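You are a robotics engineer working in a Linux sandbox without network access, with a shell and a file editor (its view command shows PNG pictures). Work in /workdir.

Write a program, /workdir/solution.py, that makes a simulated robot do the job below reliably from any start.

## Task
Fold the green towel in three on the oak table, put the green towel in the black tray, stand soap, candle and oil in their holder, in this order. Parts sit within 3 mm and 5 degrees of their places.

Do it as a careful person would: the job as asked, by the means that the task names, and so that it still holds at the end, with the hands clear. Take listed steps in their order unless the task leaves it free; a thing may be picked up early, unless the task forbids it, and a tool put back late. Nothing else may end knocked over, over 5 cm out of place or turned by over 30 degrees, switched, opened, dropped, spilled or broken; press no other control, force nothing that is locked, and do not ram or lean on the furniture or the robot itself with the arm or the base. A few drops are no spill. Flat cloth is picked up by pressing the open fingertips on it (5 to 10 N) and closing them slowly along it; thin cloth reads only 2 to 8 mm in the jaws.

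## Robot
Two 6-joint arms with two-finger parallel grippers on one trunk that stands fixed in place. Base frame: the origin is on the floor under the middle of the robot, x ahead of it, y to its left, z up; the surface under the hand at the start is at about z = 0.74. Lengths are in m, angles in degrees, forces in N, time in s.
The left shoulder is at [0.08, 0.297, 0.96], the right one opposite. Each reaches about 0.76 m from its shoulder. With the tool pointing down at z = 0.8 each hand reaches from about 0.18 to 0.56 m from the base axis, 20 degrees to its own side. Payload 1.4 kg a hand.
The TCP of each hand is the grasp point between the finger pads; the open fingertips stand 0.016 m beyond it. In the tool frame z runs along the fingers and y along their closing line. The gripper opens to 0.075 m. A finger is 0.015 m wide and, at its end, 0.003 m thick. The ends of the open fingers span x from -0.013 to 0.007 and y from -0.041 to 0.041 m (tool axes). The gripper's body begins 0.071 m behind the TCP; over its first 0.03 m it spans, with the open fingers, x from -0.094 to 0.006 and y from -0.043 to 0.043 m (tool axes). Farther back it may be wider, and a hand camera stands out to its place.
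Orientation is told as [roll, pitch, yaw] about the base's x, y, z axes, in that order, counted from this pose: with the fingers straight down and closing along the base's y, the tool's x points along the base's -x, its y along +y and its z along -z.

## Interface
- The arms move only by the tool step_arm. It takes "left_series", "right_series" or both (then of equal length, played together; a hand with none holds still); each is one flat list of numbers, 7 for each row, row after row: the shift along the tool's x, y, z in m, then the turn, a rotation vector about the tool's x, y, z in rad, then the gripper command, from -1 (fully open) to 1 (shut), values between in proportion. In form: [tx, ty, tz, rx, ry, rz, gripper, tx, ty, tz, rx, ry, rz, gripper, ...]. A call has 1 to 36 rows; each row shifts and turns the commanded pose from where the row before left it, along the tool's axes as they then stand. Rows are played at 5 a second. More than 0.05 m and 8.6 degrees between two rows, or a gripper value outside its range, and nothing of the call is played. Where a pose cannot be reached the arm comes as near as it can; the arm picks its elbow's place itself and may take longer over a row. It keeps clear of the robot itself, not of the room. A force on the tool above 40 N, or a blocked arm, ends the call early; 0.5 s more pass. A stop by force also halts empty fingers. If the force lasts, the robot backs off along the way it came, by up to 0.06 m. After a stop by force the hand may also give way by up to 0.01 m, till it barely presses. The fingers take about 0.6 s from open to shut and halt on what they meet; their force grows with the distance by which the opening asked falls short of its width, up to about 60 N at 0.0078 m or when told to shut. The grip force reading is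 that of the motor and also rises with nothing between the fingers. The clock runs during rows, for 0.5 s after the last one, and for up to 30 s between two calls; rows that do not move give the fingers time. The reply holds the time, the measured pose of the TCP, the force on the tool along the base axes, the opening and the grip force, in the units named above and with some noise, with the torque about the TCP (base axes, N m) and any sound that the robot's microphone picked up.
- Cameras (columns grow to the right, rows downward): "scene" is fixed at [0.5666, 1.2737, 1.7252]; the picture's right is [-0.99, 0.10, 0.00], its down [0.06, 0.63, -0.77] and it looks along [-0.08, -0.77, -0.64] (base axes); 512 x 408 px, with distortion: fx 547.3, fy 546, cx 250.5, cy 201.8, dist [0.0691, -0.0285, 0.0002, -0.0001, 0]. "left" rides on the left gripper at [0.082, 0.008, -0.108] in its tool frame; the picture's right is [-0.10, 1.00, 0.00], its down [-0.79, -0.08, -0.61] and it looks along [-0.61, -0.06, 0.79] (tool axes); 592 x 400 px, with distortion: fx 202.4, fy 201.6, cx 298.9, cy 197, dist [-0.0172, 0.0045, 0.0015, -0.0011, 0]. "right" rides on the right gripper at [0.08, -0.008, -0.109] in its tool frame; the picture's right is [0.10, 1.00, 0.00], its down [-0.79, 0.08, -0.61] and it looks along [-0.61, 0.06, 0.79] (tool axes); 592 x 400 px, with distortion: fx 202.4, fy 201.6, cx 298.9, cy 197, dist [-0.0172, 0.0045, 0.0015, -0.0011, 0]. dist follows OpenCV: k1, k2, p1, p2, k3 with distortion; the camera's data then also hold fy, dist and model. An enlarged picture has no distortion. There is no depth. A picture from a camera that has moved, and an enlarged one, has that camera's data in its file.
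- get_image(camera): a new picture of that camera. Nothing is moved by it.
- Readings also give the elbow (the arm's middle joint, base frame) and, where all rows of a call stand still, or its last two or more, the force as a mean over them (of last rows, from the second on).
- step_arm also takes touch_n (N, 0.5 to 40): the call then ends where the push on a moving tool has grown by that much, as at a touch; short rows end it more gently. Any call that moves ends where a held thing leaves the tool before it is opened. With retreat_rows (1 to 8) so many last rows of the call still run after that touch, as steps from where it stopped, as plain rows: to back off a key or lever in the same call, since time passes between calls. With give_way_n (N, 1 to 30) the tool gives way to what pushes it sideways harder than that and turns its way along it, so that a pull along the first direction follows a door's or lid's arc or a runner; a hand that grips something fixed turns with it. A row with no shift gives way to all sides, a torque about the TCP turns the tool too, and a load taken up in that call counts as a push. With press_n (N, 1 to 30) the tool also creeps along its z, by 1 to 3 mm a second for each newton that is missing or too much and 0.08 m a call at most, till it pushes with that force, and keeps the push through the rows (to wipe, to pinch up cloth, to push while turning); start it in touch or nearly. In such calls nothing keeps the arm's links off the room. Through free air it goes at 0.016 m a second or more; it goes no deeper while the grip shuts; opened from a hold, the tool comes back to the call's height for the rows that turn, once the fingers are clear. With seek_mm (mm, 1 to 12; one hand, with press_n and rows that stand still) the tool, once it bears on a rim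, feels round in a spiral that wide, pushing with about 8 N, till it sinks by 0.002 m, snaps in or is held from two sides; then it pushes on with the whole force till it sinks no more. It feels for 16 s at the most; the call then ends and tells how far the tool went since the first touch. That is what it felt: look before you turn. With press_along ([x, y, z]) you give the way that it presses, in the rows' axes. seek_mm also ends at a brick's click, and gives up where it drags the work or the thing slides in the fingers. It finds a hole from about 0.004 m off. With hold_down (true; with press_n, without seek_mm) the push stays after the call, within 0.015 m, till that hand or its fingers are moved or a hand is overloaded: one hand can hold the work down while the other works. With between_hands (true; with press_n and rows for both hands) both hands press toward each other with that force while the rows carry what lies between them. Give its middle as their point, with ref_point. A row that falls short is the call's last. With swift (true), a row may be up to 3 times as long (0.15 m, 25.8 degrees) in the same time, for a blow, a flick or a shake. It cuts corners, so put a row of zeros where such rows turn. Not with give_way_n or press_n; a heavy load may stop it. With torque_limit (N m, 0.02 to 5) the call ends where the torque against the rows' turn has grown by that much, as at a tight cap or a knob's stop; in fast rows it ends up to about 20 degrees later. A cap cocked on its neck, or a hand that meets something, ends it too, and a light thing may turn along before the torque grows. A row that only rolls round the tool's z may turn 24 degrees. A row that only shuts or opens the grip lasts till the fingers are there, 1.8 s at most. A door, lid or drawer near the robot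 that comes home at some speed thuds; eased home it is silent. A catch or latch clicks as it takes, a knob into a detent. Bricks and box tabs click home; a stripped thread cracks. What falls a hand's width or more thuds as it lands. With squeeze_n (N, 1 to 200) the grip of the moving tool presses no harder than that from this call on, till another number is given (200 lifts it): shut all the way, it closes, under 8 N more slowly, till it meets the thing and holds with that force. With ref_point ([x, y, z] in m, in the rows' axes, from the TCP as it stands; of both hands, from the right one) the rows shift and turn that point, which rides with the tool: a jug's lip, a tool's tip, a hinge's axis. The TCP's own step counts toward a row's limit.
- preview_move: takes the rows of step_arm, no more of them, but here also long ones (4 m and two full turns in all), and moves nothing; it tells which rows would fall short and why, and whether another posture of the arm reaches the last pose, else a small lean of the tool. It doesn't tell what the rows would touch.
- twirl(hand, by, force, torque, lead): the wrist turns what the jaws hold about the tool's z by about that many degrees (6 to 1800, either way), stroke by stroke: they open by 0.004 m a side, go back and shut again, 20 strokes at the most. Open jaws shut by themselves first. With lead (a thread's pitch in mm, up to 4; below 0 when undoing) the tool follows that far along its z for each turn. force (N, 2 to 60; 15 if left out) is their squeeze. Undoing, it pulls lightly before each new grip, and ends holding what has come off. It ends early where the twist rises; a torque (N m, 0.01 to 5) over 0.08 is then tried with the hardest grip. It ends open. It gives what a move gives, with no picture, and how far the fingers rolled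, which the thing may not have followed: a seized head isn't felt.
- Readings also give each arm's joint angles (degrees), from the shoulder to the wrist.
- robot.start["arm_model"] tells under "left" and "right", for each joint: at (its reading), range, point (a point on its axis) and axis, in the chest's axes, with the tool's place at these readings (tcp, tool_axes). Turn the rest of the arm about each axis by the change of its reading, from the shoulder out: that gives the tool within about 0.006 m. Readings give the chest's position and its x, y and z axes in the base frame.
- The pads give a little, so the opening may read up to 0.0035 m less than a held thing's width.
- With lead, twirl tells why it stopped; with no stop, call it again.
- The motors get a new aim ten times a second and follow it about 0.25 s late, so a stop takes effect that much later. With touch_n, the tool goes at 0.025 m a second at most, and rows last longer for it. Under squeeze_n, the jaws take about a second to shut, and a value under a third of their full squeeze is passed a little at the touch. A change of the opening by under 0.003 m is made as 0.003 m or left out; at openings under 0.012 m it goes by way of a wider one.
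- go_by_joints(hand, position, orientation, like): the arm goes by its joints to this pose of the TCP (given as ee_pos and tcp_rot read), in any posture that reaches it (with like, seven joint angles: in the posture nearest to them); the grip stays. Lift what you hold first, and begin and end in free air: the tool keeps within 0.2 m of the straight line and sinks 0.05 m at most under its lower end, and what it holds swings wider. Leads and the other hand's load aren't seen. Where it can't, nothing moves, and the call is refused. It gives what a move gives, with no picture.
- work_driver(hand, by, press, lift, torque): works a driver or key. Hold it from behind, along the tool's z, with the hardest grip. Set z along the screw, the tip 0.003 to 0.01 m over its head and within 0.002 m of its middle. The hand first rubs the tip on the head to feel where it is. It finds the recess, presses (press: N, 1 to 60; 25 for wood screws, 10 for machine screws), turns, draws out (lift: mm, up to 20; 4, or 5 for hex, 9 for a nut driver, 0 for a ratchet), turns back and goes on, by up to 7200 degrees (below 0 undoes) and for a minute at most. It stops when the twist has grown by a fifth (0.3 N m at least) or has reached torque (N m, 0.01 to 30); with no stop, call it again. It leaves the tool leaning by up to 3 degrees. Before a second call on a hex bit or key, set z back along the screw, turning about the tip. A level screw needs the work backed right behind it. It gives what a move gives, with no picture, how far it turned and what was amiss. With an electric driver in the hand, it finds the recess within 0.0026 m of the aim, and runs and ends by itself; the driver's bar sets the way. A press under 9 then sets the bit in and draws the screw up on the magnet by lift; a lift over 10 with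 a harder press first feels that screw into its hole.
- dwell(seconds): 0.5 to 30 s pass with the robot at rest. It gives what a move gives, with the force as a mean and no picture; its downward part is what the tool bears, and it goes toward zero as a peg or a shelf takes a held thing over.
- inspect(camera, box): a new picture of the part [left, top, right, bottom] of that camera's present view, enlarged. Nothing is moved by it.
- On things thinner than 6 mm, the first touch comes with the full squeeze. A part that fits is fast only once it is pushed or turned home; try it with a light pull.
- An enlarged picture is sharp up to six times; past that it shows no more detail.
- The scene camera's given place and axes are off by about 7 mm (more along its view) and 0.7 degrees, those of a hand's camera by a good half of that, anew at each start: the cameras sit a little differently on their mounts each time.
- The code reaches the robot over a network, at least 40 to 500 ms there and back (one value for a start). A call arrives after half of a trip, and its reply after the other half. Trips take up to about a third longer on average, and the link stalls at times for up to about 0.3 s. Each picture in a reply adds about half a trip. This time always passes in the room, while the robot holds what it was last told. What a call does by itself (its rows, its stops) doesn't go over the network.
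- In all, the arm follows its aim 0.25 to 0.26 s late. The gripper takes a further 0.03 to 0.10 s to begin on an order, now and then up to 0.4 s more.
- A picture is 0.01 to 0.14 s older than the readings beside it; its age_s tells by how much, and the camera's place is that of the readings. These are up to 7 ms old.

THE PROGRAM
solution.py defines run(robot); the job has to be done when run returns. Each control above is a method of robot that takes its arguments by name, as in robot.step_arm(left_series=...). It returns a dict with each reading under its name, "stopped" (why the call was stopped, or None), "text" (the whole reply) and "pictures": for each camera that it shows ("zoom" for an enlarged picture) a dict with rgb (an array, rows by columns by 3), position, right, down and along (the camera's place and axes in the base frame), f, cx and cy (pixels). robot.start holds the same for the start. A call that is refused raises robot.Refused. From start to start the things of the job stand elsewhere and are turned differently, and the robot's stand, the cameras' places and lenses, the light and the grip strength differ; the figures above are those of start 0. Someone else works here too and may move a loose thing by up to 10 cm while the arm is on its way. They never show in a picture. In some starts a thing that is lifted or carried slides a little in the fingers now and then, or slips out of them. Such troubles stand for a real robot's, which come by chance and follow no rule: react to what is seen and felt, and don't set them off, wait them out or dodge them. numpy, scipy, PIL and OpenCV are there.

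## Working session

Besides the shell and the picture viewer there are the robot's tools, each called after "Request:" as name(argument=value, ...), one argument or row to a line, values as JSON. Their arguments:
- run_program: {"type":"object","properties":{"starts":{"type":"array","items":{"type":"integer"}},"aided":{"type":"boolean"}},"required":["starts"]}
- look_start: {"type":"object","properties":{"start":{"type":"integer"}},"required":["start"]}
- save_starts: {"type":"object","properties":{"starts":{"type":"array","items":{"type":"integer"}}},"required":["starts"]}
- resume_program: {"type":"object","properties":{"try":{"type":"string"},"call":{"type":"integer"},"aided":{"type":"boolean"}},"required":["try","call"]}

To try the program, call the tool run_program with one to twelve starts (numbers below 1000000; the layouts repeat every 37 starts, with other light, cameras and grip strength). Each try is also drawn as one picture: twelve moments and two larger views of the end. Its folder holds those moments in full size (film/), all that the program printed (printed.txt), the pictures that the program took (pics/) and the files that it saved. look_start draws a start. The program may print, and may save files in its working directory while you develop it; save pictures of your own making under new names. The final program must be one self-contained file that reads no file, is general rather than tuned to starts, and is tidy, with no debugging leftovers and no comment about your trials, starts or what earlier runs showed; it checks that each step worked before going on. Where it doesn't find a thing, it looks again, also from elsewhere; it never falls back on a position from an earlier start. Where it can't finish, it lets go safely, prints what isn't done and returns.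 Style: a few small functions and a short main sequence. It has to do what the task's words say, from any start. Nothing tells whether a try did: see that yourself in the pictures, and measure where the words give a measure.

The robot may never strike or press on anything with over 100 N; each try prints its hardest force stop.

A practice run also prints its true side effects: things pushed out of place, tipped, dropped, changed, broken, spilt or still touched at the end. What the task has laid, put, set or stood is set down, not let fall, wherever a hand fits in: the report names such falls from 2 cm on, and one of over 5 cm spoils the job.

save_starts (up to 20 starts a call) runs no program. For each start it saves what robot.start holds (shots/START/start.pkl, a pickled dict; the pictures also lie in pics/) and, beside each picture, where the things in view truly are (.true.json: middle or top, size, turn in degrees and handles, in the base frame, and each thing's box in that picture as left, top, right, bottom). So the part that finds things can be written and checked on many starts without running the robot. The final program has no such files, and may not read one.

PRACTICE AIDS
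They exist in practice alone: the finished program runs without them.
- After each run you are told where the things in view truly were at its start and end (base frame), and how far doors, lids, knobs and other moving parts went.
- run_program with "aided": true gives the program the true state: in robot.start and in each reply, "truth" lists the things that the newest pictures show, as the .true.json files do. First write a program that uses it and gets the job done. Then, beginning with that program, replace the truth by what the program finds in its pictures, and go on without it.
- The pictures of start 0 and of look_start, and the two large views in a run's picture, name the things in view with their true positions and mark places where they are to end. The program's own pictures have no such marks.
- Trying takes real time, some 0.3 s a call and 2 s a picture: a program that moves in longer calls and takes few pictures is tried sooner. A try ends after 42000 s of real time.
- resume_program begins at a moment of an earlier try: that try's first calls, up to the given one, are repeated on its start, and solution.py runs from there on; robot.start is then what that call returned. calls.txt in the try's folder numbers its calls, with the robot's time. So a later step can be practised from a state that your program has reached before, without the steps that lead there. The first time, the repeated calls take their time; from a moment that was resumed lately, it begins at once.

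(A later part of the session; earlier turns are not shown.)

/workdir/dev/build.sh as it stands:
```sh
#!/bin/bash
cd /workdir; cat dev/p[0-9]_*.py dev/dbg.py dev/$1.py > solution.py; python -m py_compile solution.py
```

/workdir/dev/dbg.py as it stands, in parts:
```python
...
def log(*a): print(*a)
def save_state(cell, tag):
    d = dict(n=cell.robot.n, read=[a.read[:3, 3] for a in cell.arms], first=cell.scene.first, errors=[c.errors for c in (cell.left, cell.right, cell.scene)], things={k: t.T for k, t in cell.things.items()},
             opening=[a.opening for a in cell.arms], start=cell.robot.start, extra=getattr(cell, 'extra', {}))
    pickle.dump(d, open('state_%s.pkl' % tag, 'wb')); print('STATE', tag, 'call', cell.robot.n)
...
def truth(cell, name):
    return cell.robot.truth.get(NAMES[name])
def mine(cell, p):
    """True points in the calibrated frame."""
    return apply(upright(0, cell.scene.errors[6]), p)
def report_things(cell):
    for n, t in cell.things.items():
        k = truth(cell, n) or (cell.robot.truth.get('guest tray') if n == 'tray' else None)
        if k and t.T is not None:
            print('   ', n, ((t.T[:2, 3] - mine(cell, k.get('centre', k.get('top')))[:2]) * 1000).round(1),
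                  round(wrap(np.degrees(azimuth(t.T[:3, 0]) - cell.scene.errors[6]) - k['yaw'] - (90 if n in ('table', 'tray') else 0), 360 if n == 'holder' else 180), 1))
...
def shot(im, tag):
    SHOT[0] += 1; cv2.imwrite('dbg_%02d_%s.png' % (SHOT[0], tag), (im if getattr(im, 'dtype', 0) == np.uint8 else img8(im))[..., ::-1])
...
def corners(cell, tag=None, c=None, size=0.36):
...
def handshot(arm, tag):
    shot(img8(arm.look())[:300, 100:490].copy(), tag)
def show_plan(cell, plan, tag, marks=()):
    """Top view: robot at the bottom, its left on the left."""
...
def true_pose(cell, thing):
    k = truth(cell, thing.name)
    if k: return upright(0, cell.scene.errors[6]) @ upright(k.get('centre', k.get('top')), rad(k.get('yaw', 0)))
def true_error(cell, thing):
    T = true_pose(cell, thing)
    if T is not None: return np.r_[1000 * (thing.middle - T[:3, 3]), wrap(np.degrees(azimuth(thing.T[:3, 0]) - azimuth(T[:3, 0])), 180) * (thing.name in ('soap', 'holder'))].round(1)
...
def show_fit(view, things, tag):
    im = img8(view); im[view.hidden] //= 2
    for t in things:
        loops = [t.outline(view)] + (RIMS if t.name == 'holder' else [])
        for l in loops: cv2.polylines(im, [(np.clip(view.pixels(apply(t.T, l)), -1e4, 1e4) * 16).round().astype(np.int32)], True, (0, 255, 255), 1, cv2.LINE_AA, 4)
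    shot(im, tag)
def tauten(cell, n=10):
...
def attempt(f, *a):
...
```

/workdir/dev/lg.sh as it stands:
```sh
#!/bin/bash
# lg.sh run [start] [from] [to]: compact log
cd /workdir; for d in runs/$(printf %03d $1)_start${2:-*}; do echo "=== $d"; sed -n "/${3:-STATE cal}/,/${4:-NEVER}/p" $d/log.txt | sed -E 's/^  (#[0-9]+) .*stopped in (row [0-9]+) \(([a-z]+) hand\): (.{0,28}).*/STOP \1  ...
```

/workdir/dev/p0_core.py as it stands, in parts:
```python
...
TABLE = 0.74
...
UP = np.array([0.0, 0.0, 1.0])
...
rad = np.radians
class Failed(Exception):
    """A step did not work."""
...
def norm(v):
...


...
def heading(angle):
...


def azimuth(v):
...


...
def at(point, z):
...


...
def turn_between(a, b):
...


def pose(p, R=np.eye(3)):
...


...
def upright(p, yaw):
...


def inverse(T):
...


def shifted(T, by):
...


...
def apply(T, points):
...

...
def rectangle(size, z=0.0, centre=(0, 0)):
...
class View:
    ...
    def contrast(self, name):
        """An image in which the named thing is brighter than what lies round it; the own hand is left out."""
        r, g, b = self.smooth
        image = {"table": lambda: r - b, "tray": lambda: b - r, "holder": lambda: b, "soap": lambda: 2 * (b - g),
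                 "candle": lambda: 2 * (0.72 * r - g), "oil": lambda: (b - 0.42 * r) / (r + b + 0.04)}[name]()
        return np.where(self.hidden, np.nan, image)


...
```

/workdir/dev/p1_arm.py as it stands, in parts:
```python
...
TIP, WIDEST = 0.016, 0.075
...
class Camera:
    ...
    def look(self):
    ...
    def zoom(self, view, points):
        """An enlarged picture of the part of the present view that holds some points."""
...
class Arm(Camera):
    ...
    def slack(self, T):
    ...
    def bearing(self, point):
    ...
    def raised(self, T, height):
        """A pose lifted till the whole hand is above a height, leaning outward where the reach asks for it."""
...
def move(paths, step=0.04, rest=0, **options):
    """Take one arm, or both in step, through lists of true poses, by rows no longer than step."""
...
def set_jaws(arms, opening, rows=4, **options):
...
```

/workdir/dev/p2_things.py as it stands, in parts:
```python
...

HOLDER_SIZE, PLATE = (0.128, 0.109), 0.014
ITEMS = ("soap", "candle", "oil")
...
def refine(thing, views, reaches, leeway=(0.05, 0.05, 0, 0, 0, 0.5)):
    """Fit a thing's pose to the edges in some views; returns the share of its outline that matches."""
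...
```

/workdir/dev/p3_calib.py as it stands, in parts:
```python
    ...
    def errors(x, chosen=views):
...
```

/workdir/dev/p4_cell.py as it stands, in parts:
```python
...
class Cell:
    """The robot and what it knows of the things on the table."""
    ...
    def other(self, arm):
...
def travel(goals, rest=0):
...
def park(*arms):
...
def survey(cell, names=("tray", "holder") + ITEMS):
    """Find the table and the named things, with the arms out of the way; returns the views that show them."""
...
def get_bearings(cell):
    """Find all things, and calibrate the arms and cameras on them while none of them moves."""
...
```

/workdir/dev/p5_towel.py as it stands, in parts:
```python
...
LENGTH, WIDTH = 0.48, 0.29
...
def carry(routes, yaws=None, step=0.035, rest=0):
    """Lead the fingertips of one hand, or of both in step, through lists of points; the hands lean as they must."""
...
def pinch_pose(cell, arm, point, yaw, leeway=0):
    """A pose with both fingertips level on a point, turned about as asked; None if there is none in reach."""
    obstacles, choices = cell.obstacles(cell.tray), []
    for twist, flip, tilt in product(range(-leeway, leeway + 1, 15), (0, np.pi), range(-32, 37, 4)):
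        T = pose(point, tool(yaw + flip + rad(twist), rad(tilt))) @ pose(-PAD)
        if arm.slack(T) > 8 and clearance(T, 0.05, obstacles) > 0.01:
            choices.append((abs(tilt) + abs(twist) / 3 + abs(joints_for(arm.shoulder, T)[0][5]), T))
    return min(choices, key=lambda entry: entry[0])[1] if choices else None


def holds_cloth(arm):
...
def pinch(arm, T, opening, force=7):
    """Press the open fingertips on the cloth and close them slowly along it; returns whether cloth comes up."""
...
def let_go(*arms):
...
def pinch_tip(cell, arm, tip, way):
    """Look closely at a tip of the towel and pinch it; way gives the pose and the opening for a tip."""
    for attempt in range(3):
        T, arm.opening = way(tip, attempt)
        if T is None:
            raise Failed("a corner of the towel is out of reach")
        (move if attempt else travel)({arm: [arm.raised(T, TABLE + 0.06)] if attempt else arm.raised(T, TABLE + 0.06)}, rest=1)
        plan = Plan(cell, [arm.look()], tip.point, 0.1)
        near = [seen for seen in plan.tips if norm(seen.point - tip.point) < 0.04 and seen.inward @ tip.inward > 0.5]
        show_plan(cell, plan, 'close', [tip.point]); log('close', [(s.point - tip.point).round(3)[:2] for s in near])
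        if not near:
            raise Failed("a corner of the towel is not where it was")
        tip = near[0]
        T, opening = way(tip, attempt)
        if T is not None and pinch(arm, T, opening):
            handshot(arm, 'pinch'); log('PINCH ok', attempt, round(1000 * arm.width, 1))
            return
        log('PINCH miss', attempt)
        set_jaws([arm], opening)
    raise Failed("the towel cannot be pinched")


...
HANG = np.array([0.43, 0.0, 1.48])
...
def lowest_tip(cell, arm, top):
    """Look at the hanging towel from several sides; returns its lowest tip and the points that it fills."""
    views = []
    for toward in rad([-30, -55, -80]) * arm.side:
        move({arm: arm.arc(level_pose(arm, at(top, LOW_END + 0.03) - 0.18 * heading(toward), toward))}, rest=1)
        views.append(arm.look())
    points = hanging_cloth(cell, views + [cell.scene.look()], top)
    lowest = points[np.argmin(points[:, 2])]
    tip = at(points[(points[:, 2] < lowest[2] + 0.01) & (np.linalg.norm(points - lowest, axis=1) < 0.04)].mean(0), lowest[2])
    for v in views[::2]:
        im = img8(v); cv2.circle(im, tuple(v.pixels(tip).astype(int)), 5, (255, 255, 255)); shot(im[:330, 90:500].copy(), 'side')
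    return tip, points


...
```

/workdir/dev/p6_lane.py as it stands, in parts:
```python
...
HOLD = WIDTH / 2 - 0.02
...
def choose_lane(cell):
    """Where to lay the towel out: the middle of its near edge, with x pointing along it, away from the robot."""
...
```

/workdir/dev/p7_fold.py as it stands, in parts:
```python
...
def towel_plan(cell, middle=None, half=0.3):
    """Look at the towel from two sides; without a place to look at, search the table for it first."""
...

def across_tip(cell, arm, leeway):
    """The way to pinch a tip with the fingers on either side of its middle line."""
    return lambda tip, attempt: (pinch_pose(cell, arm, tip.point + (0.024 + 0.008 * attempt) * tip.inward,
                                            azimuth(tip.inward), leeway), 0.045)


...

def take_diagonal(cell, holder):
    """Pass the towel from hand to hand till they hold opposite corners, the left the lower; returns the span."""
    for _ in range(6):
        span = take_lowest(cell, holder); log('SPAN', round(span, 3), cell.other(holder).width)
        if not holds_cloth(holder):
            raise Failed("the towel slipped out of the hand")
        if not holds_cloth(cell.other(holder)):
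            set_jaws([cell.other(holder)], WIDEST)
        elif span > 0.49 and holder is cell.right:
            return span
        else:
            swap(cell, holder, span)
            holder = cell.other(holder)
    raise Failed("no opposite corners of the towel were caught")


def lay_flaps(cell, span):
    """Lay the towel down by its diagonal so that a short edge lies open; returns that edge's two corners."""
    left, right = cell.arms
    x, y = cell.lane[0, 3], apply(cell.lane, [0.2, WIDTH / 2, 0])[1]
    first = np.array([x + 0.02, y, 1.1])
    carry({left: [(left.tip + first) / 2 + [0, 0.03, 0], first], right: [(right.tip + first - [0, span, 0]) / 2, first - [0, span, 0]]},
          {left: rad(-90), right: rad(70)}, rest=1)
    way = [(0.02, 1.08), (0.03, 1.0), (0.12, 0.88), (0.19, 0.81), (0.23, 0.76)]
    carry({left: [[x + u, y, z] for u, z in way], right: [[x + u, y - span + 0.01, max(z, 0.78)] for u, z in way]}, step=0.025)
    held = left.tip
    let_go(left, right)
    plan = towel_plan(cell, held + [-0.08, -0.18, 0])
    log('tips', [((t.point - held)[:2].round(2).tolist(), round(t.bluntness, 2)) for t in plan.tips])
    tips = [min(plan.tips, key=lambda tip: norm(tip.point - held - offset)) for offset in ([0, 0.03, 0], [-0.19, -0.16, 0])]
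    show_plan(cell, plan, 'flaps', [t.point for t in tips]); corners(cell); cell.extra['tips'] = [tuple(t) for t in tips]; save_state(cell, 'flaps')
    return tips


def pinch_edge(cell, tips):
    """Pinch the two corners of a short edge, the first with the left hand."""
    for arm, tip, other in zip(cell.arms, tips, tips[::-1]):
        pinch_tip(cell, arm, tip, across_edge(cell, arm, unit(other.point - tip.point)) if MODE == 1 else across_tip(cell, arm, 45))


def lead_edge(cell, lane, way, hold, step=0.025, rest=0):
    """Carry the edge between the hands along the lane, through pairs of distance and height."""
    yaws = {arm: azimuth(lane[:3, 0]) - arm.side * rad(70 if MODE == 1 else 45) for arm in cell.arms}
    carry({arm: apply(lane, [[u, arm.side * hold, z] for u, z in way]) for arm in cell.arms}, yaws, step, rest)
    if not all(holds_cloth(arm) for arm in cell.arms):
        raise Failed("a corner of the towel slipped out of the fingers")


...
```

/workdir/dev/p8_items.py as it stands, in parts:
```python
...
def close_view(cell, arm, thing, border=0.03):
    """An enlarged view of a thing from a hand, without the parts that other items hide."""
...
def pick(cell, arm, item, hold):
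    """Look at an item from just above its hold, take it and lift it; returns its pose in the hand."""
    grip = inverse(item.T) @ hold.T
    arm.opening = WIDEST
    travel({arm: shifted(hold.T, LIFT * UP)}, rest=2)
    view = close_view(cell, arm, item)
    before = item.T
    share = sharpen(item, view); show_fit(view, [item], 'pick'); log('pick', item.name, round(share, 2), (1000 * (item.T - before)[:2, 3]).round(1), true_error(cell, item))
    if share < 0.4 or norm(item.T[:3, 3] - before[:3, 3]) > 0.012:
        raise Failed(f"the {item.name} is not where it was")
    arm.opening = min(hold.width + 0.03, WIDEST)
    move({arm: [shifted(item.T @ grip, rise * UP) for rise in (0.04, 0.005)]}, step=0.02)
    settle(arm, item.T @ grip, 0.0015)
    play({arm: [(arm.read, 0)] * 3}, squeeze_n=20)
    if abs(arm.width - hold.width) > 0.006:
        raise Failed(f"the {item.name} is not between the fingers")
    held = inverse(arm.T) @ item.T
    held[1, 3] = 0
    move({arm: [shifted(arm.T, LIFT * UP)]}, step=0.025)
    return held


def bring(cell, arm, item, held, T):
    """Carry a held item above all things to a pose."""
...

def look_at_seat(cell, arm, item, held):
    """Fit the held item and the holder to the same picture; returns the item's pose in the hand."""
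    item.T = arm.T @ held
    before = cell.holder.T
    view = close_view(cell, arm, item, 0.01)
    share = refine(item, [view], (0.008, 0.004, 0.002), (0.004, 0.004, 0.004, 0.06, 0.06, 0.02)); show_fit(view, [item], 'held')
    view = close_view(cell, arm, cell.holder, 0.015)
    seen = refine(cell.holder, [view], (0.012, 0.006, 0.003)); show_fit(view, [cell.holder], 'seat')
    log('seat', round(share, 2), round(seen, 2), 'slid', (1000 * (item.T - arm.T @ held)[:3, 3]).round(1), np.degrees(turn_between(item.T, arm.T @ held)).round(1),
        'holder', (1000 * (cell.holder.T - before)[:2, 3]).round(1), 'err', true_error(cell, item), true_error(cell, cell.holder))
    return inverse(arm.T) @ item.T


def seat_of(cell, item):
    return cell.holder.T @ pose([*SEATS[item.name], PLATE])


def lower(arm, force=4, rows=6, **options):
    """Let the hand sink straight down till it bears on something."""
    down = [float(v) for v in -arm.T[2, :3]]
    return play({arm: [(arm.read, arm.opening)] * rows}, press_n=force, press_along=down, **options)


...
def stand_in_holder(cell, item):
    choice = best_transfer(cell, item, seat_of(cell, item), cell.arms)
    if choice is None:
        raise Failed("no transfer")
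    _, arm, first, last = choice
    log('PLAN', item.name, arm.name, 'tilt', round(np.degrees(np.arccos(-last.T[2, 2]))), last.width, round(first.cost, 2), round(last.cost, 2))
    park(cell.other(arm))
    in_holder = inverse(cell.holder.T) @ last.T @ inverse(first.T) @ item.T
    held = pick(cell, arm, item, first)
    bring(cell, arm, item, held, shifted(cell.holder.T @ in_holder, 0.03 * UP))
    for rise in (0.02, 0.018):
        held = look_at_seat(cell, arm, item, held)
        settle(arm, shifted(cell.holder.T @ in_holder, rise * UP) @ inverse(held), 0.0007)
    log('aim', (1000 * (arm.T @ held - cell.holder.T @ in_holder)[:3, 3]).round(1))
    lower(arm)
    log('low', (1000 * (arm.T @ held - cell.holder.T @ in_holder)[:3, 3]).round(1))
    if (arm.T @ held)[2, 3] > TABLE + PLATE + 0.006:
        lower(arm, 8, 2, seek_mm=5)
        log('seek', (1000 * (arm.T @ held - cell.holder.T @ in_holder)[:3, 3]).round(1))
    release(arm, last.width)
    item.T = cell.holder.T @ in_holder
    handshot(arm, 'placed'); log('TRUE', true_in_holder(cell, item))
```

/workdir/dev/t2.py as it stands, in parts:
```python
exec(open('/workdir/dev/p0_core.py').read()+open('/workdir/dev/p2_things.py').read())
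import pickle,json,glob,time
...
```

View /workdir/tmp/a.png

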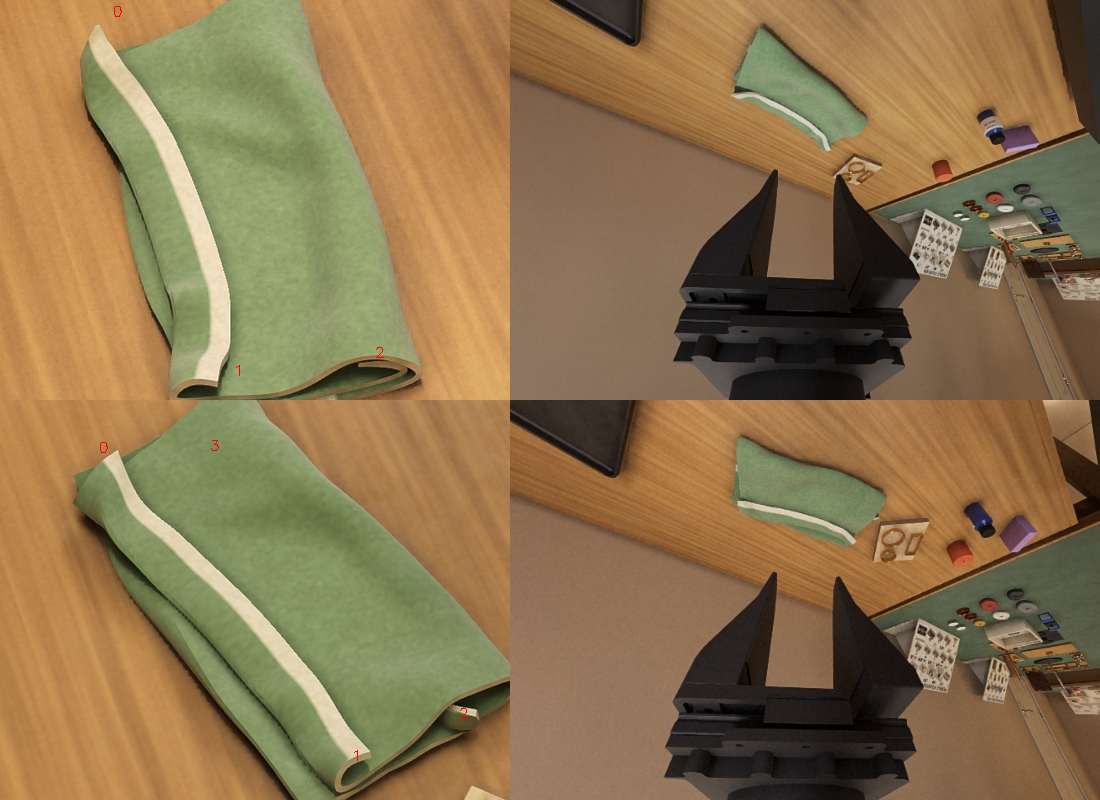

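```bash
cd /workdir
python - <<'E'
def sub(f,a,b):
    s=open(f).read(); assert a in s,(f,a); open(f,'w').write(s.replace(a,b))
sub('dev/p2_things.py','(0.128, 0.109), 0.014','(0.128, 0.109), 0.015')
sub('dev/p5_towel.py','if arm.slack(T) > 8 and clearance','if min(arm.slack(T), arm.slack(shifted(T, 0.03 * UP)) + 4) > 8 and clearance')
sub('dev/p5_towel.py','''        (move if attempt else travel)({arm: [arm.raised(T, TABLE + 0.06)] if attempt else arm.raised(T, TABLE + 0.06)}, rest=1)
''','''        if attempt:
            move({arm: [arm.raised(T, TABLE + 0.06)]}, rest=1)
        else:
            travel({arm: arm.raised(T, TABLE + 0.06)}, rest=1)
''')
sub('dev/p5_towel.py',"handshot(arm, 'pinch'); ","")
sub('dev/p5_towel.py',"; shot(im[:330, 90:500].copy(), 'side')","")
s=open('dev/p7_fold.py').read()
a=s.index('def across_tip'); b=s.index('def take_diagonal')
s=s[:a]+'''def across_tip(cell, arm, inset, leeway):
    """The way to pinch a tip with the fingers on either side of its middle line."""
    return lambda tip, attempt: (pinch_pose(cell, arm, tip.point + (inset + 0.005 * attempt) * tip.inward,
                                            azimuth(tip.inward), leeway), 0.046 + 0.005 * attempt)


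def lift_heap(cell):
    """Pinch the sharpest tip of the towel and hang the towel from it; returns the arm that holds it."""
    plan = towel_plan(cell)
    choices = [(tip.bluntness + 0.5 * (1 + T[2, 2]) + 0.05 * arm.side, arm, T) for arm in cell.arms for tip in plan.tips
               for T in [pinch_pose(cell, arm, tip.point + 0.024 * tip.inward, azimuth(tip.inward), 90)] if T is not None]
    if not choices:
        raise Failed("the towel is out of reach")
    _, arm, T = min(choices, key=lambda entry: entry[0])
    show_plan(cell, plan, 'heap', [T[:3, 3]])
    park(cell.other(arm))
    arm.opening = 0.045
    travel({arm: arm.raised(T, TABLE + 0.05)})
    if not pinch(arm, T, 0.045):
        raise Failed("the towel did not come up")
    middle = plan.grid[plan.mask].mean(0)
    carry({arm: [arm.tip + 0.06 * UP, at((middle + HANG) / 2, 1.0), at(HANG, 1.2), HANG]}, {arm: arm.bearing(HANG)}, rest=2)
    return arm


'''+s[b:]
a=s.index('def lay_flaps')
s=s[:a]+'''def lay_flaps(cell, span):
    """Lay the towel down by its diagonal so that a short edge lies open; returns that edge's two corners."""
    left, right = cell.arms
    x, y = cell.lane[0, 3] - 0.09, apply(cell.lane, [0.1, WIDTH / 2, 0])[1]
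    first, across = np.array([x + 0.02, y, 1.1]), (span - 0.005) * heading(rad(-80))
    carry({left: [(left.tip + first) / 2 + [0, 0.03, 0], first], right: [(right.tip + first + across) / 2, first + across]},
          {left: rad(-90), right: rad(70)}, rest=1)
    way = np.array([[x + u, y, z] for u, z in ((0.02, 1.08), (0.03, 1.0), (0.12, 0.88), (0.19, 0.81), (0.23, 0.76))])
    carry({left: way, right: np.maximum(way + 0.99 * across, [0, -1, 0.78])}, step=0.025)
    held = left.tip
    let_go(left, right)
    plan = towel_plan(cell, held + [-0.05, -0.18, 0])
    log('tips', [((t.point - held)[:2].round(2).tolist(), round(t.bluntness, 2)) for t in plan.tips])
    tips = [min(plan.tips, key=lambda tip: norm(tip.point - held - offset)) for offset in ([0.03, 0.02, 0], [-0.14, -0.19, 0])]
    show_plan(cell, plan, 'flaps', [t.point for t in tips]); corners(cell); cell.extra['tips'] = [tuple(t) for t in tips]; save_state(cell, 'flaps')
    return tips


def pinch_edge(cell, tips):
    """Pinch the two corners of a short edge, the first with the left hand."""
    for arm, tip, inset in zip(cell.arms, tips, (0.028, 0.035)):
        pinch_tip(cell, arm, tip, across_tip(cell, arm, inset, 45))


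def lead_edge(cell, lane, way, hold, step=0.025, rest=0):
    """Carry the edge between the hands along the lane, through pairs of distance and height."""
    yaws = {arm: azimuth(lane[:3, 0]) - arm.side * rad(45) for arm in cell.arms}
    carry({arm: apply(lane, [[u, arm.side * hold, TABLE + h] for u, h in way]) for arm in cell.arms}, yaws, step, rest)
    if not all(holds_cloth(arm) for arm in cell.arms):
        raise Failed("a corner of the towel slipped out of the fingers")
'''
open('dev/p7_fold.py','w').write(s)
# items
sub('dev/p0_core.py','''"soap": lambda: 2 * (b - g),
                 "candle": lambda: 2 * (0.72 * r - g), "oil": lambda: (b - 0.42 * r) / (r + b + 0.04)}[name]()''','''
                 "soap": lambda: np.clip(3 * (b - g) / (r + g + b + 0.1), -0.15, 0.12),
                 "candle": lambda: np.clip((r - 1.5 * g) / (r + g + 0.1), -0.03, 0.2),
                 "oil": lambda: np.clip((b - 0.42 * r) / (r + b + 0.04), -1, 0.4)}[name]()''')
sub('dev/p0_core.py','"holder": lambda: b, \n','"holder": lambda: b,\n')
s=open('dev/p8_items.py').read()
a=s.index('def look_at_seat'); b=s.index('def seat_of')
s=s[:a]+'''def look_at_seat(cell, arm, item, held):
    """Fit the held item and the holder to the same picture; returns the item's pose in the hand."""
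    item.T = arm.T @ held
    before = cell.holder.T
    view = close_view(cell, arm, item, 0.01)
    share = refine(item, [view], (0.008, 0.004, 0.002), (0.0002, 0.0002, 0.003, 0.003, 0.003, 0.003)); show_fit(view, [item], 'held')
    view = close_view(cell, arm, cell.holder, 0.015)
    seen = refine(cell.holder, [view], (0.012, 0.006, 0.003)); show_fit(view, [cell.holder], 'seat')
    log('seat', round(share, 2), round(seen, 2), 'slid', (1000 * (item.T - arm.T @ held)[:3, 3]).round(1), np.degrees(turn_between(item.T, arm.T @ held)).round(1),
        'rel', (true_error(cell, item) - true_error(cell, cell.holder)).round(1))
    return inverse(arm.T) @ item.T


'''+s[b:]
s=s.replace('force=4, rows=6','force=4, rows=14')
s=s.replace('''    held = pick(cell, arm, item, first)
    bring(cell, arm, item, held, shifted(cell.holder.T @ in_holder, 0.03 * UP))
    for rise in (0.02, 0.018):
        held = look_at_seat(cell, arm, item, held)
''','''    taken = pick(cell, arm, item, first)
    bring(cell, arm, item, taken, shifted(cell.holder.T @ in_holder, 0.035 * UP))
    for rise in (0.022, 0.018):
        held = look_at_seat(cell, arm, item, taken)
''')
s=s.replace('''    if (arm.T @ held)[2, 3] > TABLE + PLATE + 0.006:
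        lower(arm, 8, 2, seek_mm=5)
        log('seek', (1000 * (arm.T @ held - cell.holder.T @ in_holder)[:3, 3]).round(1))
''','')
s=s.replace("log('pick', item.name, round(share, 2), (1000 * (item.T - before)[:2, 3]).round(1), true_error(cell, item))","log('pick', round(share, 2), (1000 * (item.T - before)[:2, 3]).round(1))")
s=s.replace("""    move({arm: [shifted(item.T @ grip, rise * UP) for rise in (0.04, 0.005)]}, step=0.02)""","""    move({arm: [shifted(item.T @ grip, rise * UP) for rise in (0.035, 0.005)]}, step=0.02)""")
open('dev/p8_items.py','w').write(s)
sub('dev/dbg.py','''    return apply(upright(0, cell.scene.errors[6]), p)''','''    return apply(upright(0, cell.scene.errors[6]), p) + getattr(cell, 'extra', {}).get('gauge', 0)''')
sub('dev/dbg.py','''def report_things(cell):
''','''def report_things(cell):
    cell.extra['gauge'] = 0
    cell.extra['gauge'] = at(np.mean([cell.things[n].T[:3, 3] - mine(cell, truth(cell, n)['centre']) for n in ('soap', 'candle')], 0), 0)
''')
sub('dev/dbg.py','''    if k: return upright(0, cell.scene.errors[6]) @ upright(k.get('centre', k.get('top')), rad(k.get('yaw', 0)))''','''    if k: return upright(mine(cell, k.get('centre', k.get('top'))), rad(k.get('yaw', 0)) + cell.scene.errors[6])''')
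E
cat > dev/x6.py <<'E'
def free_edge(cell, tag, pic=False):
    v = cell.scene.look(); t = truth(cell, 'towel'); k = apply(inverse(cell.lane), mine(cell, np.array(t['own_corners'])))
    k[:, 2] -= TABLE
    print(tag, (1000 * k[cell.extra['free']]).round().astype(int).tolist(), t['lies_open'], *([t['top_z']] if pic else []))
    if pic: shot(cell.scene.zoom(v, apply(cell.lane, rectangle((0.3, 0.34), 0.76, (0.08, 0)))), tag)
WAYS = {
 'a': ([(0.2, 0.48), (0.13, 0.43), (0.0, 0.31), (-0.04, 0.28)], [(0.02, 0.27), (0.12, 0.2), (0.19, 0.12)], [(0.12, 0.13), (0.05, 0.07), (0.02, 0.025)]),
 'b': ([(0.2, 0.48), (0.13, 0.43), (0.0, 0.30), (-0.06, 0.22)], [(0.04, 0.22), (0.15, 0.19), (0.2, 0.12)], [(0.12, 0.13), (0.05, 0.07), (0.02, 0.025)]),
 'c': ([(0.2, 0.48), (0.13, 0.43), (0.0, 0.30), (-0.04, 0.25)], [(0.04, 0.24), (0.12, 0.17), (0.18, 0.10)], [(0.12, 0.11), (0.05, 0.07), (0.02, 0.025)])}
def zigzag(cell, tips):
    pinch_edge(cell, tips); lane = cell.lane
    lead_edge(cell, lane, [(0.1, 0.16), (0.12, 0.3), (0.2, 0.53)], HOLD - 0.014, 0.035, rest=2)
    hold = tauten(cell, 7) / 2 - 0.004
    k = corners(cell, 'hang2', apply(lane, [0.2, 0, 1.0]), 0.4); cell.extra['free'] = np.argsort(k[:, 2])[:2]; cell.extra['hold'] = hold; save_state(cell, 'hang')
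    for n, name in enumerate('abc'):
        if n: lead_edge(cell, lane, [(0.08, 0.2), (0.2, 0.53)], hold, 0.035, rest=2)
        for i, way in enumerate(WAYS[name]):
            lead_edge(cell, lane, way, hold, rest=1); free_edge(cell, name + str(i), i > 0)
    let_go(*cell.arms)
    plan = towel_plan(cell, apply(lane, [0.08, 0, 0]), 0.22)
    show_plan(cell, plan, 'fold2'); corners(cell, 'folded', None, 0.2); save_state(cell, 'folded')
    return plan
def drop(cell):
    holding = [a for a in cell.arms if a.opening == 0 and a.width > 0.001]
    if len(holding) == 2: set_jaws([holding.pop(int(holding[0].tip[2] > holding[1].tip[2]))], WIDEST)
    for a in cell.arms:
        if a not in holding: set_jaws([a], WIDEST); park(a)
    for a in holding:
        carry({a: [apply(cell.lane, [0.1, 0, max(a.tip[2], 0.9)]), apply(cell.lane, [0.1, 0, 1.0]), apply(cell.lane, [0.0, 0.1 * a.side, 0.8])]}); let_go(a)
def experiment(robot):
    cell = Cell(robot); cell.extra = {}
    get_bearings(cell); report_things(cell)
    cell.lane = cell.extra['lane'] = choose_lane(cell) @ pose([0.07, 0, 0]); save_state(cell, 'cal')
    def towel():
        return zigzag(cell, lay_flaps(cell, take_diagonal(cell, lift_heap(cell))))
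    for i in range(3):
        if attempt(towel): break
        corners(cell, 'fail'); attempt(drop, cell)
    save_state(cell, 'items')
    for n in ITEMS:
        for i in range(2):
            survey(cell, ITEMS[ITEMS.index(n):])
            if attempt(stand_in_holder, cell, cell.things[n]): break
            set_jaws(cell.arms, WIDEST)
    park(*cell.arms)
E
dev/build.sh x6
```

```text
(no output)
```

Request:
run_program(
  starts=[12,16,19,24,26,28],
  aided=true,
)

```text
start 12: the program ran to its end; ended at 236 s after 119 calls; force stops 0; side effects: guest tray on the floor; guest towel on the floor; picture: runs/018_start12/film.png
truly, at the start (base frame, m): green towel middle [0.524, -0.047, 0.769], its own corners [[0.459, 0.063, 0.743], [0.543, -0.007, 0.743], [0.587, -0.179, 0.743], [0.603, -0.001, 0.744]], 19% lying open; oak table top [0.535, -0.08, 0.74], turned 90.0 degrees; guest tray top [0.466, -0.406, 0.745], turned -83.0 degrees; stone holder middle [0.476, 0.332, 0.755], turned -138.0 degrees; guest soap middle [0.291, 0.345, 0.77], turned 80.0 degrees; votive candle middle [0.333, 0.243, 0.767], turned -171.0 degrees; bath oil middle [0.349, 0.348, 0.782], turned 150.0 degrees
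truly, at the end (base frame, m): green towel middle [0.161, -0.382, 0.026], its own corners [[0.157, -0.52, 0.003], [0.05, -0.297, 0.004], [0.209, -0.345, 0.003], [0.245, -0.478, 0.011]], 25% lying open; oak table top [0.535, -0.08, 0.74], turned 90.0 degrees; stone holder middle [0.476, 0.332, 0.755], turned -138.0 degrees; guest soap middle [0.291, 0.345, 0.77], turned 80.0 degrees; votive candle middle [0.333, 0.243, 0.767], turned -171.0 degrees; bath oil middle [0.349, 0.348, 0.782], turned 150.0 degrees
EXC

start 16: the program ran to its end; ended at 327 s after 190 calls; force stops 0; side effects: guest towel on the floor; picture: runs/018_start16/film.png
truly, at the start (base frame, m): green towel middle [0.402, -0.013, 0.768], its own corners [[0.291, 0.049, 0.747], [0.392, 0.048, 0.742], [0.529, -0.086, 0.743], [0.395, 0.051, 0.764]], 18% lying open; guest tray top [0.415, -0.427, 0.745], turned -93.0 degrees; stone holder middle [0.621, 0.27, 0.755], turned 11.0 degrees; guest soap middle [0.254, 0.446, 0.77], turned -29.0 degrees; votive candle middle [0.433, 0.455, 0.767], turned -173.0 degrees; bath oil middle [0.279, 0.336, 0.782], turned -2.0 degrees
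truly, at the end (base frame, m): green towel middle [-0.011, 0.519, 0.013], its own corners [[-0.048, 0.304, 0.013], [-0.253, 0.511, 0.011], [0.092, 0.628, 0.009], [0.174, 0.544, 0.003]], 51% lying open; oak table top [0.485, -0.03, 0.74], turned 90.0 degrees; guest tray top [0.415, -0.427, 0.745], turned -93.0 degrees; stone holder middle [0.621, 0.27, 0.755], turned 11.0 degrees; guest soap middle [0.615, 0.305, 0.786], turned 11.0 degrees; votive candle middle [0.598, 0.246, 0.783], turned 165.0 degrees; bath oil middle [0.646, 0.252, 0.801], turned 89.0 degrees

start 19: the program ran to its end; ended at 539 s after 288 calls; force stops 0; side effects: guest towel is still touched; picture: runs/018_start19/film.png
truly, at the start (base frame, m): green towel middle [0.542, 0.024, 0.771], its own corners [[0.433, 0.098, 0.744], [0.535, 0.091, 0.743], [0.67, -0.049, 0.743], [0.543, 0.086, 0.761]], 18% lying open; oak table top [0.535, 0.02, 0.74], turned 90.0 degrees; guest tray top [0.411, -0.373, 0.745], turned -69.0 degrees; stone holder middle [0.498, 0.36, 0.755], turned 26.0 degrees; guest soap middle [0.306, 0.487, 0.77], turned 32.0 degrees; votive candle middle [0.403, 0.526, 0.767], turned 161.0 degrees; bath oil middle [0.297, 0.278, 0.782], turned 68.0 degrees
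truly, at the end (base frame, m): green towel middle [0.375, 0.031, 0.756], its own corners [[0.466, -0.141, 0.743], [0.408, 0.11, 0.743], [0.353, 0.111, 0.809], [0.265, -0.049, 0.743]], 38% lying open; oak table top [0.535, 0.02, 0.74], turned 90.0 degrees; guest tray top [0.411, -0.373, 0.745], turned -69.0 degrees; stone holder middle [0.498, 0.36, 0.755], turned 26.0 degrees; guest soap middle [0.306, 0.487, 0.77], turned 32.0 degrees; votive candle middle [0.403, 0.526, 0.767], turned 161.0 degrees; bath oil middle [0.297, 0.278, 0.782], turned 68.0 degrees; black tray middle [0.411, -0.373, 0.751], turned -69.0 degrees
EXC

start 24: the program ran to its end; ended at 396 s after 269 calls; force stops 0; side effects: none; picture: runs/018_start24/film.png
truly, at the start (base frame, m): green towel middle [0.46, 0.047, 0.766], its own corners [[0.345, 0.109, 0.748], [0.44, 0.112, 0.743], [0.586, -0.03, 0.743], [0.456, 0.113, 0.747]], 20% lying open; oak table top [0.485, 0.07, 0.74], turned 90.0 degrees; guest tray top [0.352, -0.344, 0.745], turned -95.0 degrees; stone holder middle [0.45, 0.545, 0.755], turned 66.0 degrees; guest soap middle [0.367, 0.377, 0.77], turned -162.0 degrees; votive candle middle [0.289, 0.521, 0.767], turned 123.0 degrees; bath oil middle [0.2, 0.476, 0.782], turned 176.0 degrees; black tray middle [0.352, -0.344, 0.751], turned -95.0 degrees
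truly, at the end (base frame, m): green towel middle [0.402, 0.022, 0.752], its own corners [[0.542, -0.08, 0.743], [0.402, 0.093, 0.742], [0.334, 0.139, 0.769], [0.316, -0.13, 0.777]], 39% lying open; oak table top [0.485, 0.07, 0.74], turned 90.0 degrees; guest tray top [0.352, -0.344, 0.745], turned -95.0 degrees; stone holder middle [0.45, 0.545, 0.755], turned 66.0 degrees; guest soap middle [0.418, 0.56, 0.786], turned -116.0 degrees; votive candle middle [0.457, 0.512, 0.783], turned -170.0 degrees; bath oil middle [0.482, 0.567, 0.798], turned 83.0 degrees

start 26: the program ran to its end; ended at 521 s after 348 calls; force stops 0; side effects: none; picture: runs/018_start26/film.png
truly, at the start (base frame, m): green towel middle [0.476, -0.023, 0.763], its own corners [[0.377, 0.067, 0.749], [0.475, 0.031, 0.744], [0.567, -0.144, 0.743], [0.505, 0.032, 0.743]], 25% lying open; oak table top [0.485, -0.03, 0.74], turned 90.0 degrees; guest tray top [0.454, -0.39, 0.745], turned -109.0 degrees; stone holder middle [0.53, 0.456, 0.755], turned 40.0 degrees; guest soap middle [0.304, 0.257, 0.77], turned 95.0 degrees; votive candle middle [0.456, 0.267, 0.767], turned 12.0 degrees; bath oil middle [0.391, 0.318, 0.782], turned 170.0 degrees; black pebble middle [0.309, 0.831, 0.748], turned -93.0 degrees
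truly, at the end (base frame, m): green towel middle [0.414, -0.113, 0.759], its own corners [[0.301, -0.142, 0.774], [0.407, 0.065, 0.743], [0.351, -0.278, 0.748], [0.339, -0.244, 0.781]], 34% lying open; oak table top [0.485, -0.03, 0.74], turned 90.0 degrees; guest tray top [0.454, -0.39, 0.745], turned -109.0 degrees; stone holder middle [0.53, 0.456, 0.755], turned 40.0 degrees; guest soap middle [0.507, 0.483, 0.791], turned -141.0 degrees; votive candle middle [0.522, 0.423, 0.783], turned 97.0 degrees; bath oil middle [0.559, 0.462, 0.801], turned 165.0 degrees

start 28: the program ran to its end; ended at 697 s after 396 calls; force stops 0; side effects: none; picture: runs/018_start28/film.png
truly, at the start (base frame, m): green towel middle [0.514, -0.077, 0.768], its own corners [[0.439, 0.024, 0.748], [0.53, -0.015, 0.743], [0.614, -0.188, 0.743], [0.525, -0.015, 0.761]], 18% lying open; guest tray top [0.5, -0.436, 0.745], turned -100.0 degrees; stone holder middle [0.47, 0.228, 0.755], turned 43.0 degrees; guest soap middle [0.278, 0.403, 0.77], turned -136.0 degrees; votive candle middle [0.387, 0.372, 0.767], turned -126.0 degrees; bath oil middle [0.314, 0.278, 0.782], turned 146.0 degrees; black tray middle [0.5, -0.436, 0.751], turned -100.0 degrees
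truly, at the end (base frame, m): green towel middle [0.406, -0.036, 0.749], its own corners [[0.532, -0.165, 0.743], [0.499, 0.13, 0.743], [0.333, 0.098, 0.768], [0.322, -0.183, 0.762]], 42% lying open; oak table top [0.535, -0.08, 0.74], turned 90.0 degrees; guest tray top [0.5, -0.436, 0.745], turned -100.0 degrees; stone holder middle [0.47, 0.228, 0.755], turned 43.0 degrees; guest soap middle [0.446, 0.254, 0.786], turned -137.0 degrees; votive candle middle [0.464, 0.193, 0.783], turned -169.0 degrees; bath oil middle [0.508, 0.236, 0.798], turned -115.0 degrees
```

```bash
cd /workdir && X='^lowest|^toward|TOWEL None|^lane|^close|^seat|^pick|^aim|^low|^PLAN|^  File' dev/lg.sh 18 '*' 'STATE cal' 'STATE items' | sed "s/\['towel' //g; s/'//g"
```

```text
=== runs/018_start12
SPAN .544 .0039;tips [([-.02 -.47] .16) ([.12 -.45] .21) ([.05 -.04] .23) ([-.17 -.2] .31) ([.09 -.27] .4)];FAILED towel the left hand did not get where it was sent zigzag pinch_edge pinch_tip pinch move];TOWEL fail [[.506 .081 .76] [.296 -.073 .746] [.564 -.439 .751] [.52 -.239 .768]] .49 .797;FAILED towel the right hand did not get where it was sent lift_heap carry move];TOWEL fail [[.438 .072 1.057] [.41 -.003 1.013] [.465 -.036 1.275] [.423 .02 1.373]] .12 1.446;FAILED drop the right hand did not get where it was sent [drop carry move];FAILED towel the right hand cannot look at the towel lift_heap towel_plan look_down];TOWEL fail [[.268 -.606 .761] [.291 -.489 .747] [-.02 -.51 .868] [.068 -.54 .947]] .25 1.027;FAILED drop the right hand did not get where it was sent [drop carry move];
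=== runs/018_start16
SPAN .336 .0023;FAILED towel the left hand did not get where it was sent take_diagonal swap carry move];TOWEL fail [[.438 -.054 1.238] [.421 .008 1.316] [.39 .009 1.163] [.428 .026 1.02]] .13 1.434;FAILED drop the left hand did not get where it was sent [drop carry move];FAILED towel the towel is not to be seen lift_heap towel_plan];TOWEL fail [[.019 .626 .759] [.011 .601 .927] [-.088 .549 .764] [.165 .624 .743]] .15 1.075;FAILED drop the left hand cannot reach along its way [drop carry];FAILED towel the towel is not to be seen lift_heap towel_plan];TOWEL fail [[.016 .628 .759] [.011 .601 .927] [-.088 .548 .765] [.165 .624 .743]] .15 1.075;FAILED drop the left hand cannot reach along its way [drop carry];
=== runs/018_start19
SPAN .539 .0031;tips [([.03 -.06] .3) ([-.11 -.21] .34) ([.08 -.1] .4)];PINCH ok 0 5.3;FAILED towel the right hand did not get where it was sent zigzag pinch_edge pinch_tip travel move];TOWEL fail [[.577 -.358 .758] [.313 -.334 .749] [.499 .089 .762] [.355 -.05 .757]] .52 .783;SPAN .421 .005;SPAN .521 .0;SPAN .47 .0037;SPAN .508 .0031;tips [([.0 .03] .29) ([-.08 -.42] .31) ([-.2 -.12] .32) ([-.04 -.43] .36)];PINCH ok 0 4.7;FAILED towel the right hand did not get where it was sent zigzag pinch_edge pinch_tip travel move];TOWEL fail [[.468 .183 .762] [.279 .036 .743] [.529 -.369 .748] [.388 -.253 .765]] .62 .779;SPAN .495 .0043;tips [([-.1 -.46] .28) ([-.11 -.15] .29) ([.05 -.01] .3) ([.08 -.48] .33) ([.0 -.03] .38)];PINCH ok 0 4.3;PINCH miss 0;PINCH ok 1 4.0;tauten .194:6.7 .197:7.0 .199:8.2 .202:9.9 .205:10.4;TOWEL hang2 [[.519 -.107 .842] [.485 .098 .868] [.501 .09 1.314] [.502 -.112 1.237]] .1 1.314;a0 [[141 -136 3] [79 117 3]] .37;a1 [[142 -136 3] [79 117 3]] .4 .869;a2 [[140 -136 3] [79 117 3]] .31 .786;FAILED towel the left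 hand did not get where it was sent zigzag lead_edge carry move];TOWEL fail [[.46 -.136 .743] [.399 .117 .743] [.371 .071 .8] [.334 -.118 .785]] .31 .8;FAILED drop the right hand did not get where it was sent [drop park travel move];
=== runs/018_start24
SPAN .549 .004;tips [([.07 -.02] .17) ([-.12 -.43] .33) ([-.13 -.19] .36)];PINCH ok 0 6.1;PINCH ok 0 5.0;tauten .218:3.1 .220:3.6 .223:4.7 .226:6.0 .228:6.0 .230:7.0;TOWEL hang2 [[.534 -.095 .825] [.454 .062 .871] [.495 .133 1.245] [.501 -.116 1.252]] .09 1.306;a0 [[225 -72 3] [71 96 3]] .43;a1 [[225 -72 3] [71 96 3]] .4 .884;a2 [[225 -72 3] [71 95 2]] .37 .792;b0 [[222 -68 3] [77 71 3]] .46;b1 [[222 -68 3] [77 70 3]] .41 .883;b2 [[221 -68 3] [76 70 2]] .35 .794;c0 [[224 -72 3] [78 96 3]] .45;c1 [[224 -72 3] [78 96 3]] .42 .863;c2 [[219 -76 3] [77 95 2]] .38 .794;TOWEL folded [[.538 -.077 .743] [.397 .095 .742] [.328 .14 .769] [.312 -.129 .777]] .39 .783;
=== runs/018_start26
SPAN .323 .0042;SPAN .469 .0;SPAN .457 .0044;SPAN .435 .0;SPAN .441 .0;SPAN .421 .0032;FAILED towel no opposite corners of the towel were caught take_diagonal];TOWEL fail [[.407 .009 1.075] [.242 -.002 1.038] [.407 .022 1.283] [.375 .052 1.463]] .13 1.478;SPAN .495 .0048;tips [([.05 .03] .17) ([-.18 -.12] .28) ([-.1 -.37] .37) ([.09 -.48] .39) ([-.06 -.4] .4)];PINCH ok 0 4.3;STOP #237 row 5 right the held thing left the tool;PINCH miss 0;PINCH ok 1 4.2;FAILED towel the left hand did not get where it was sent zigzag lead_edge carry move];TOWEL fail [[.329 -.023 .815] [.497 .161 .792] [.363 -.223 .743] [.565 -.328 .759]] .38 .817;FAILED drop the left hand did not get where it was sent [drop park travel move];FAILED towel the right hand cannot look at the towel lift_heap towel_plan look_down];TOWEL fail [[.03 -.504 1.019] [.019 -.576 .786] [.295 -.418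 .773] [.233 -.65 .687]] .36 1.031;
=== runs/018_start28
SPAN .5 .0042;tips [([.02 .02] .28) ([-.14 -.42] .32) ([-.11 -.14] .35) ([.08 -.01] .38)];PINCH ok 0 4.9;FAILED towel the right hand did not get where it was sent zigzag pinch_edge pinch_tip travel move];TOWEL fail [[.49 -.427 .748] [.329 -.29 .77] [.487 .123 .766] [.362 -.021 .755]] .52 .797;SPAN .534 .0023;tips [([-.01 -.01] .27) ([-.07 -.16] .3) ([.08 -.06] .38)];PINCH ok 0 5.2;FAILED towel the right hand did not get where it was sent zigzag pinch_edge pinch_tip travel move];TOWEL fail [[.458 .102 .761] [.395 -.045 .743] [.556 -.445 .779] [.331 -.357 .759]] .53 .785;STOP #158 row 11 right the held thing left the tool;SPAN .445 .0039;SPAN .492 .0034;SPAN .513 .0031;tips [([-.03 -.46] .26) ([-.21 -.19] .29) ([-.14 -.37] .29) ([-.01 .02] .3)];PINCH ok 0 5.2;STOP #244 row 5 right the held thing left the tool;PINCH miss 0;PINCH ok 1 5.5;tauten .227:.0 .232:1.4 .236:3.3 .239:3.3 .243:4.7;TOWEL hang2 [[.55 -.185 .836] [.491 .097 .838] [.508 .099 1.247] [.5 -.172 1.246]] .07 1.29;a0 [[163 -144 3] [125 133 3]] .42;a1 [[163 -144 3] [125 133 3]] .44 .868;a2 [[163 -144 3] [125 133 3]] .36 .777;b0 [[178 -133 3] [136 149 3]] .51;b1 [[179 -133 3] [136 149 3]] .44 .872;b2 [[176 -135 3] [136 149 3]] .36 .778;c0 [[202 -120 3] [167 174 3]] .49;c1 [[202 -120 3] [167 174 3]] .45 .845;c2 [[202 -121 3] [167 174 3]] .42 .775;TOWEL folded [[.522 -.161 .743] [.487 .134 .743] [.321 .1 .768] [.313 -.181 .762]] .42 .768;
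```

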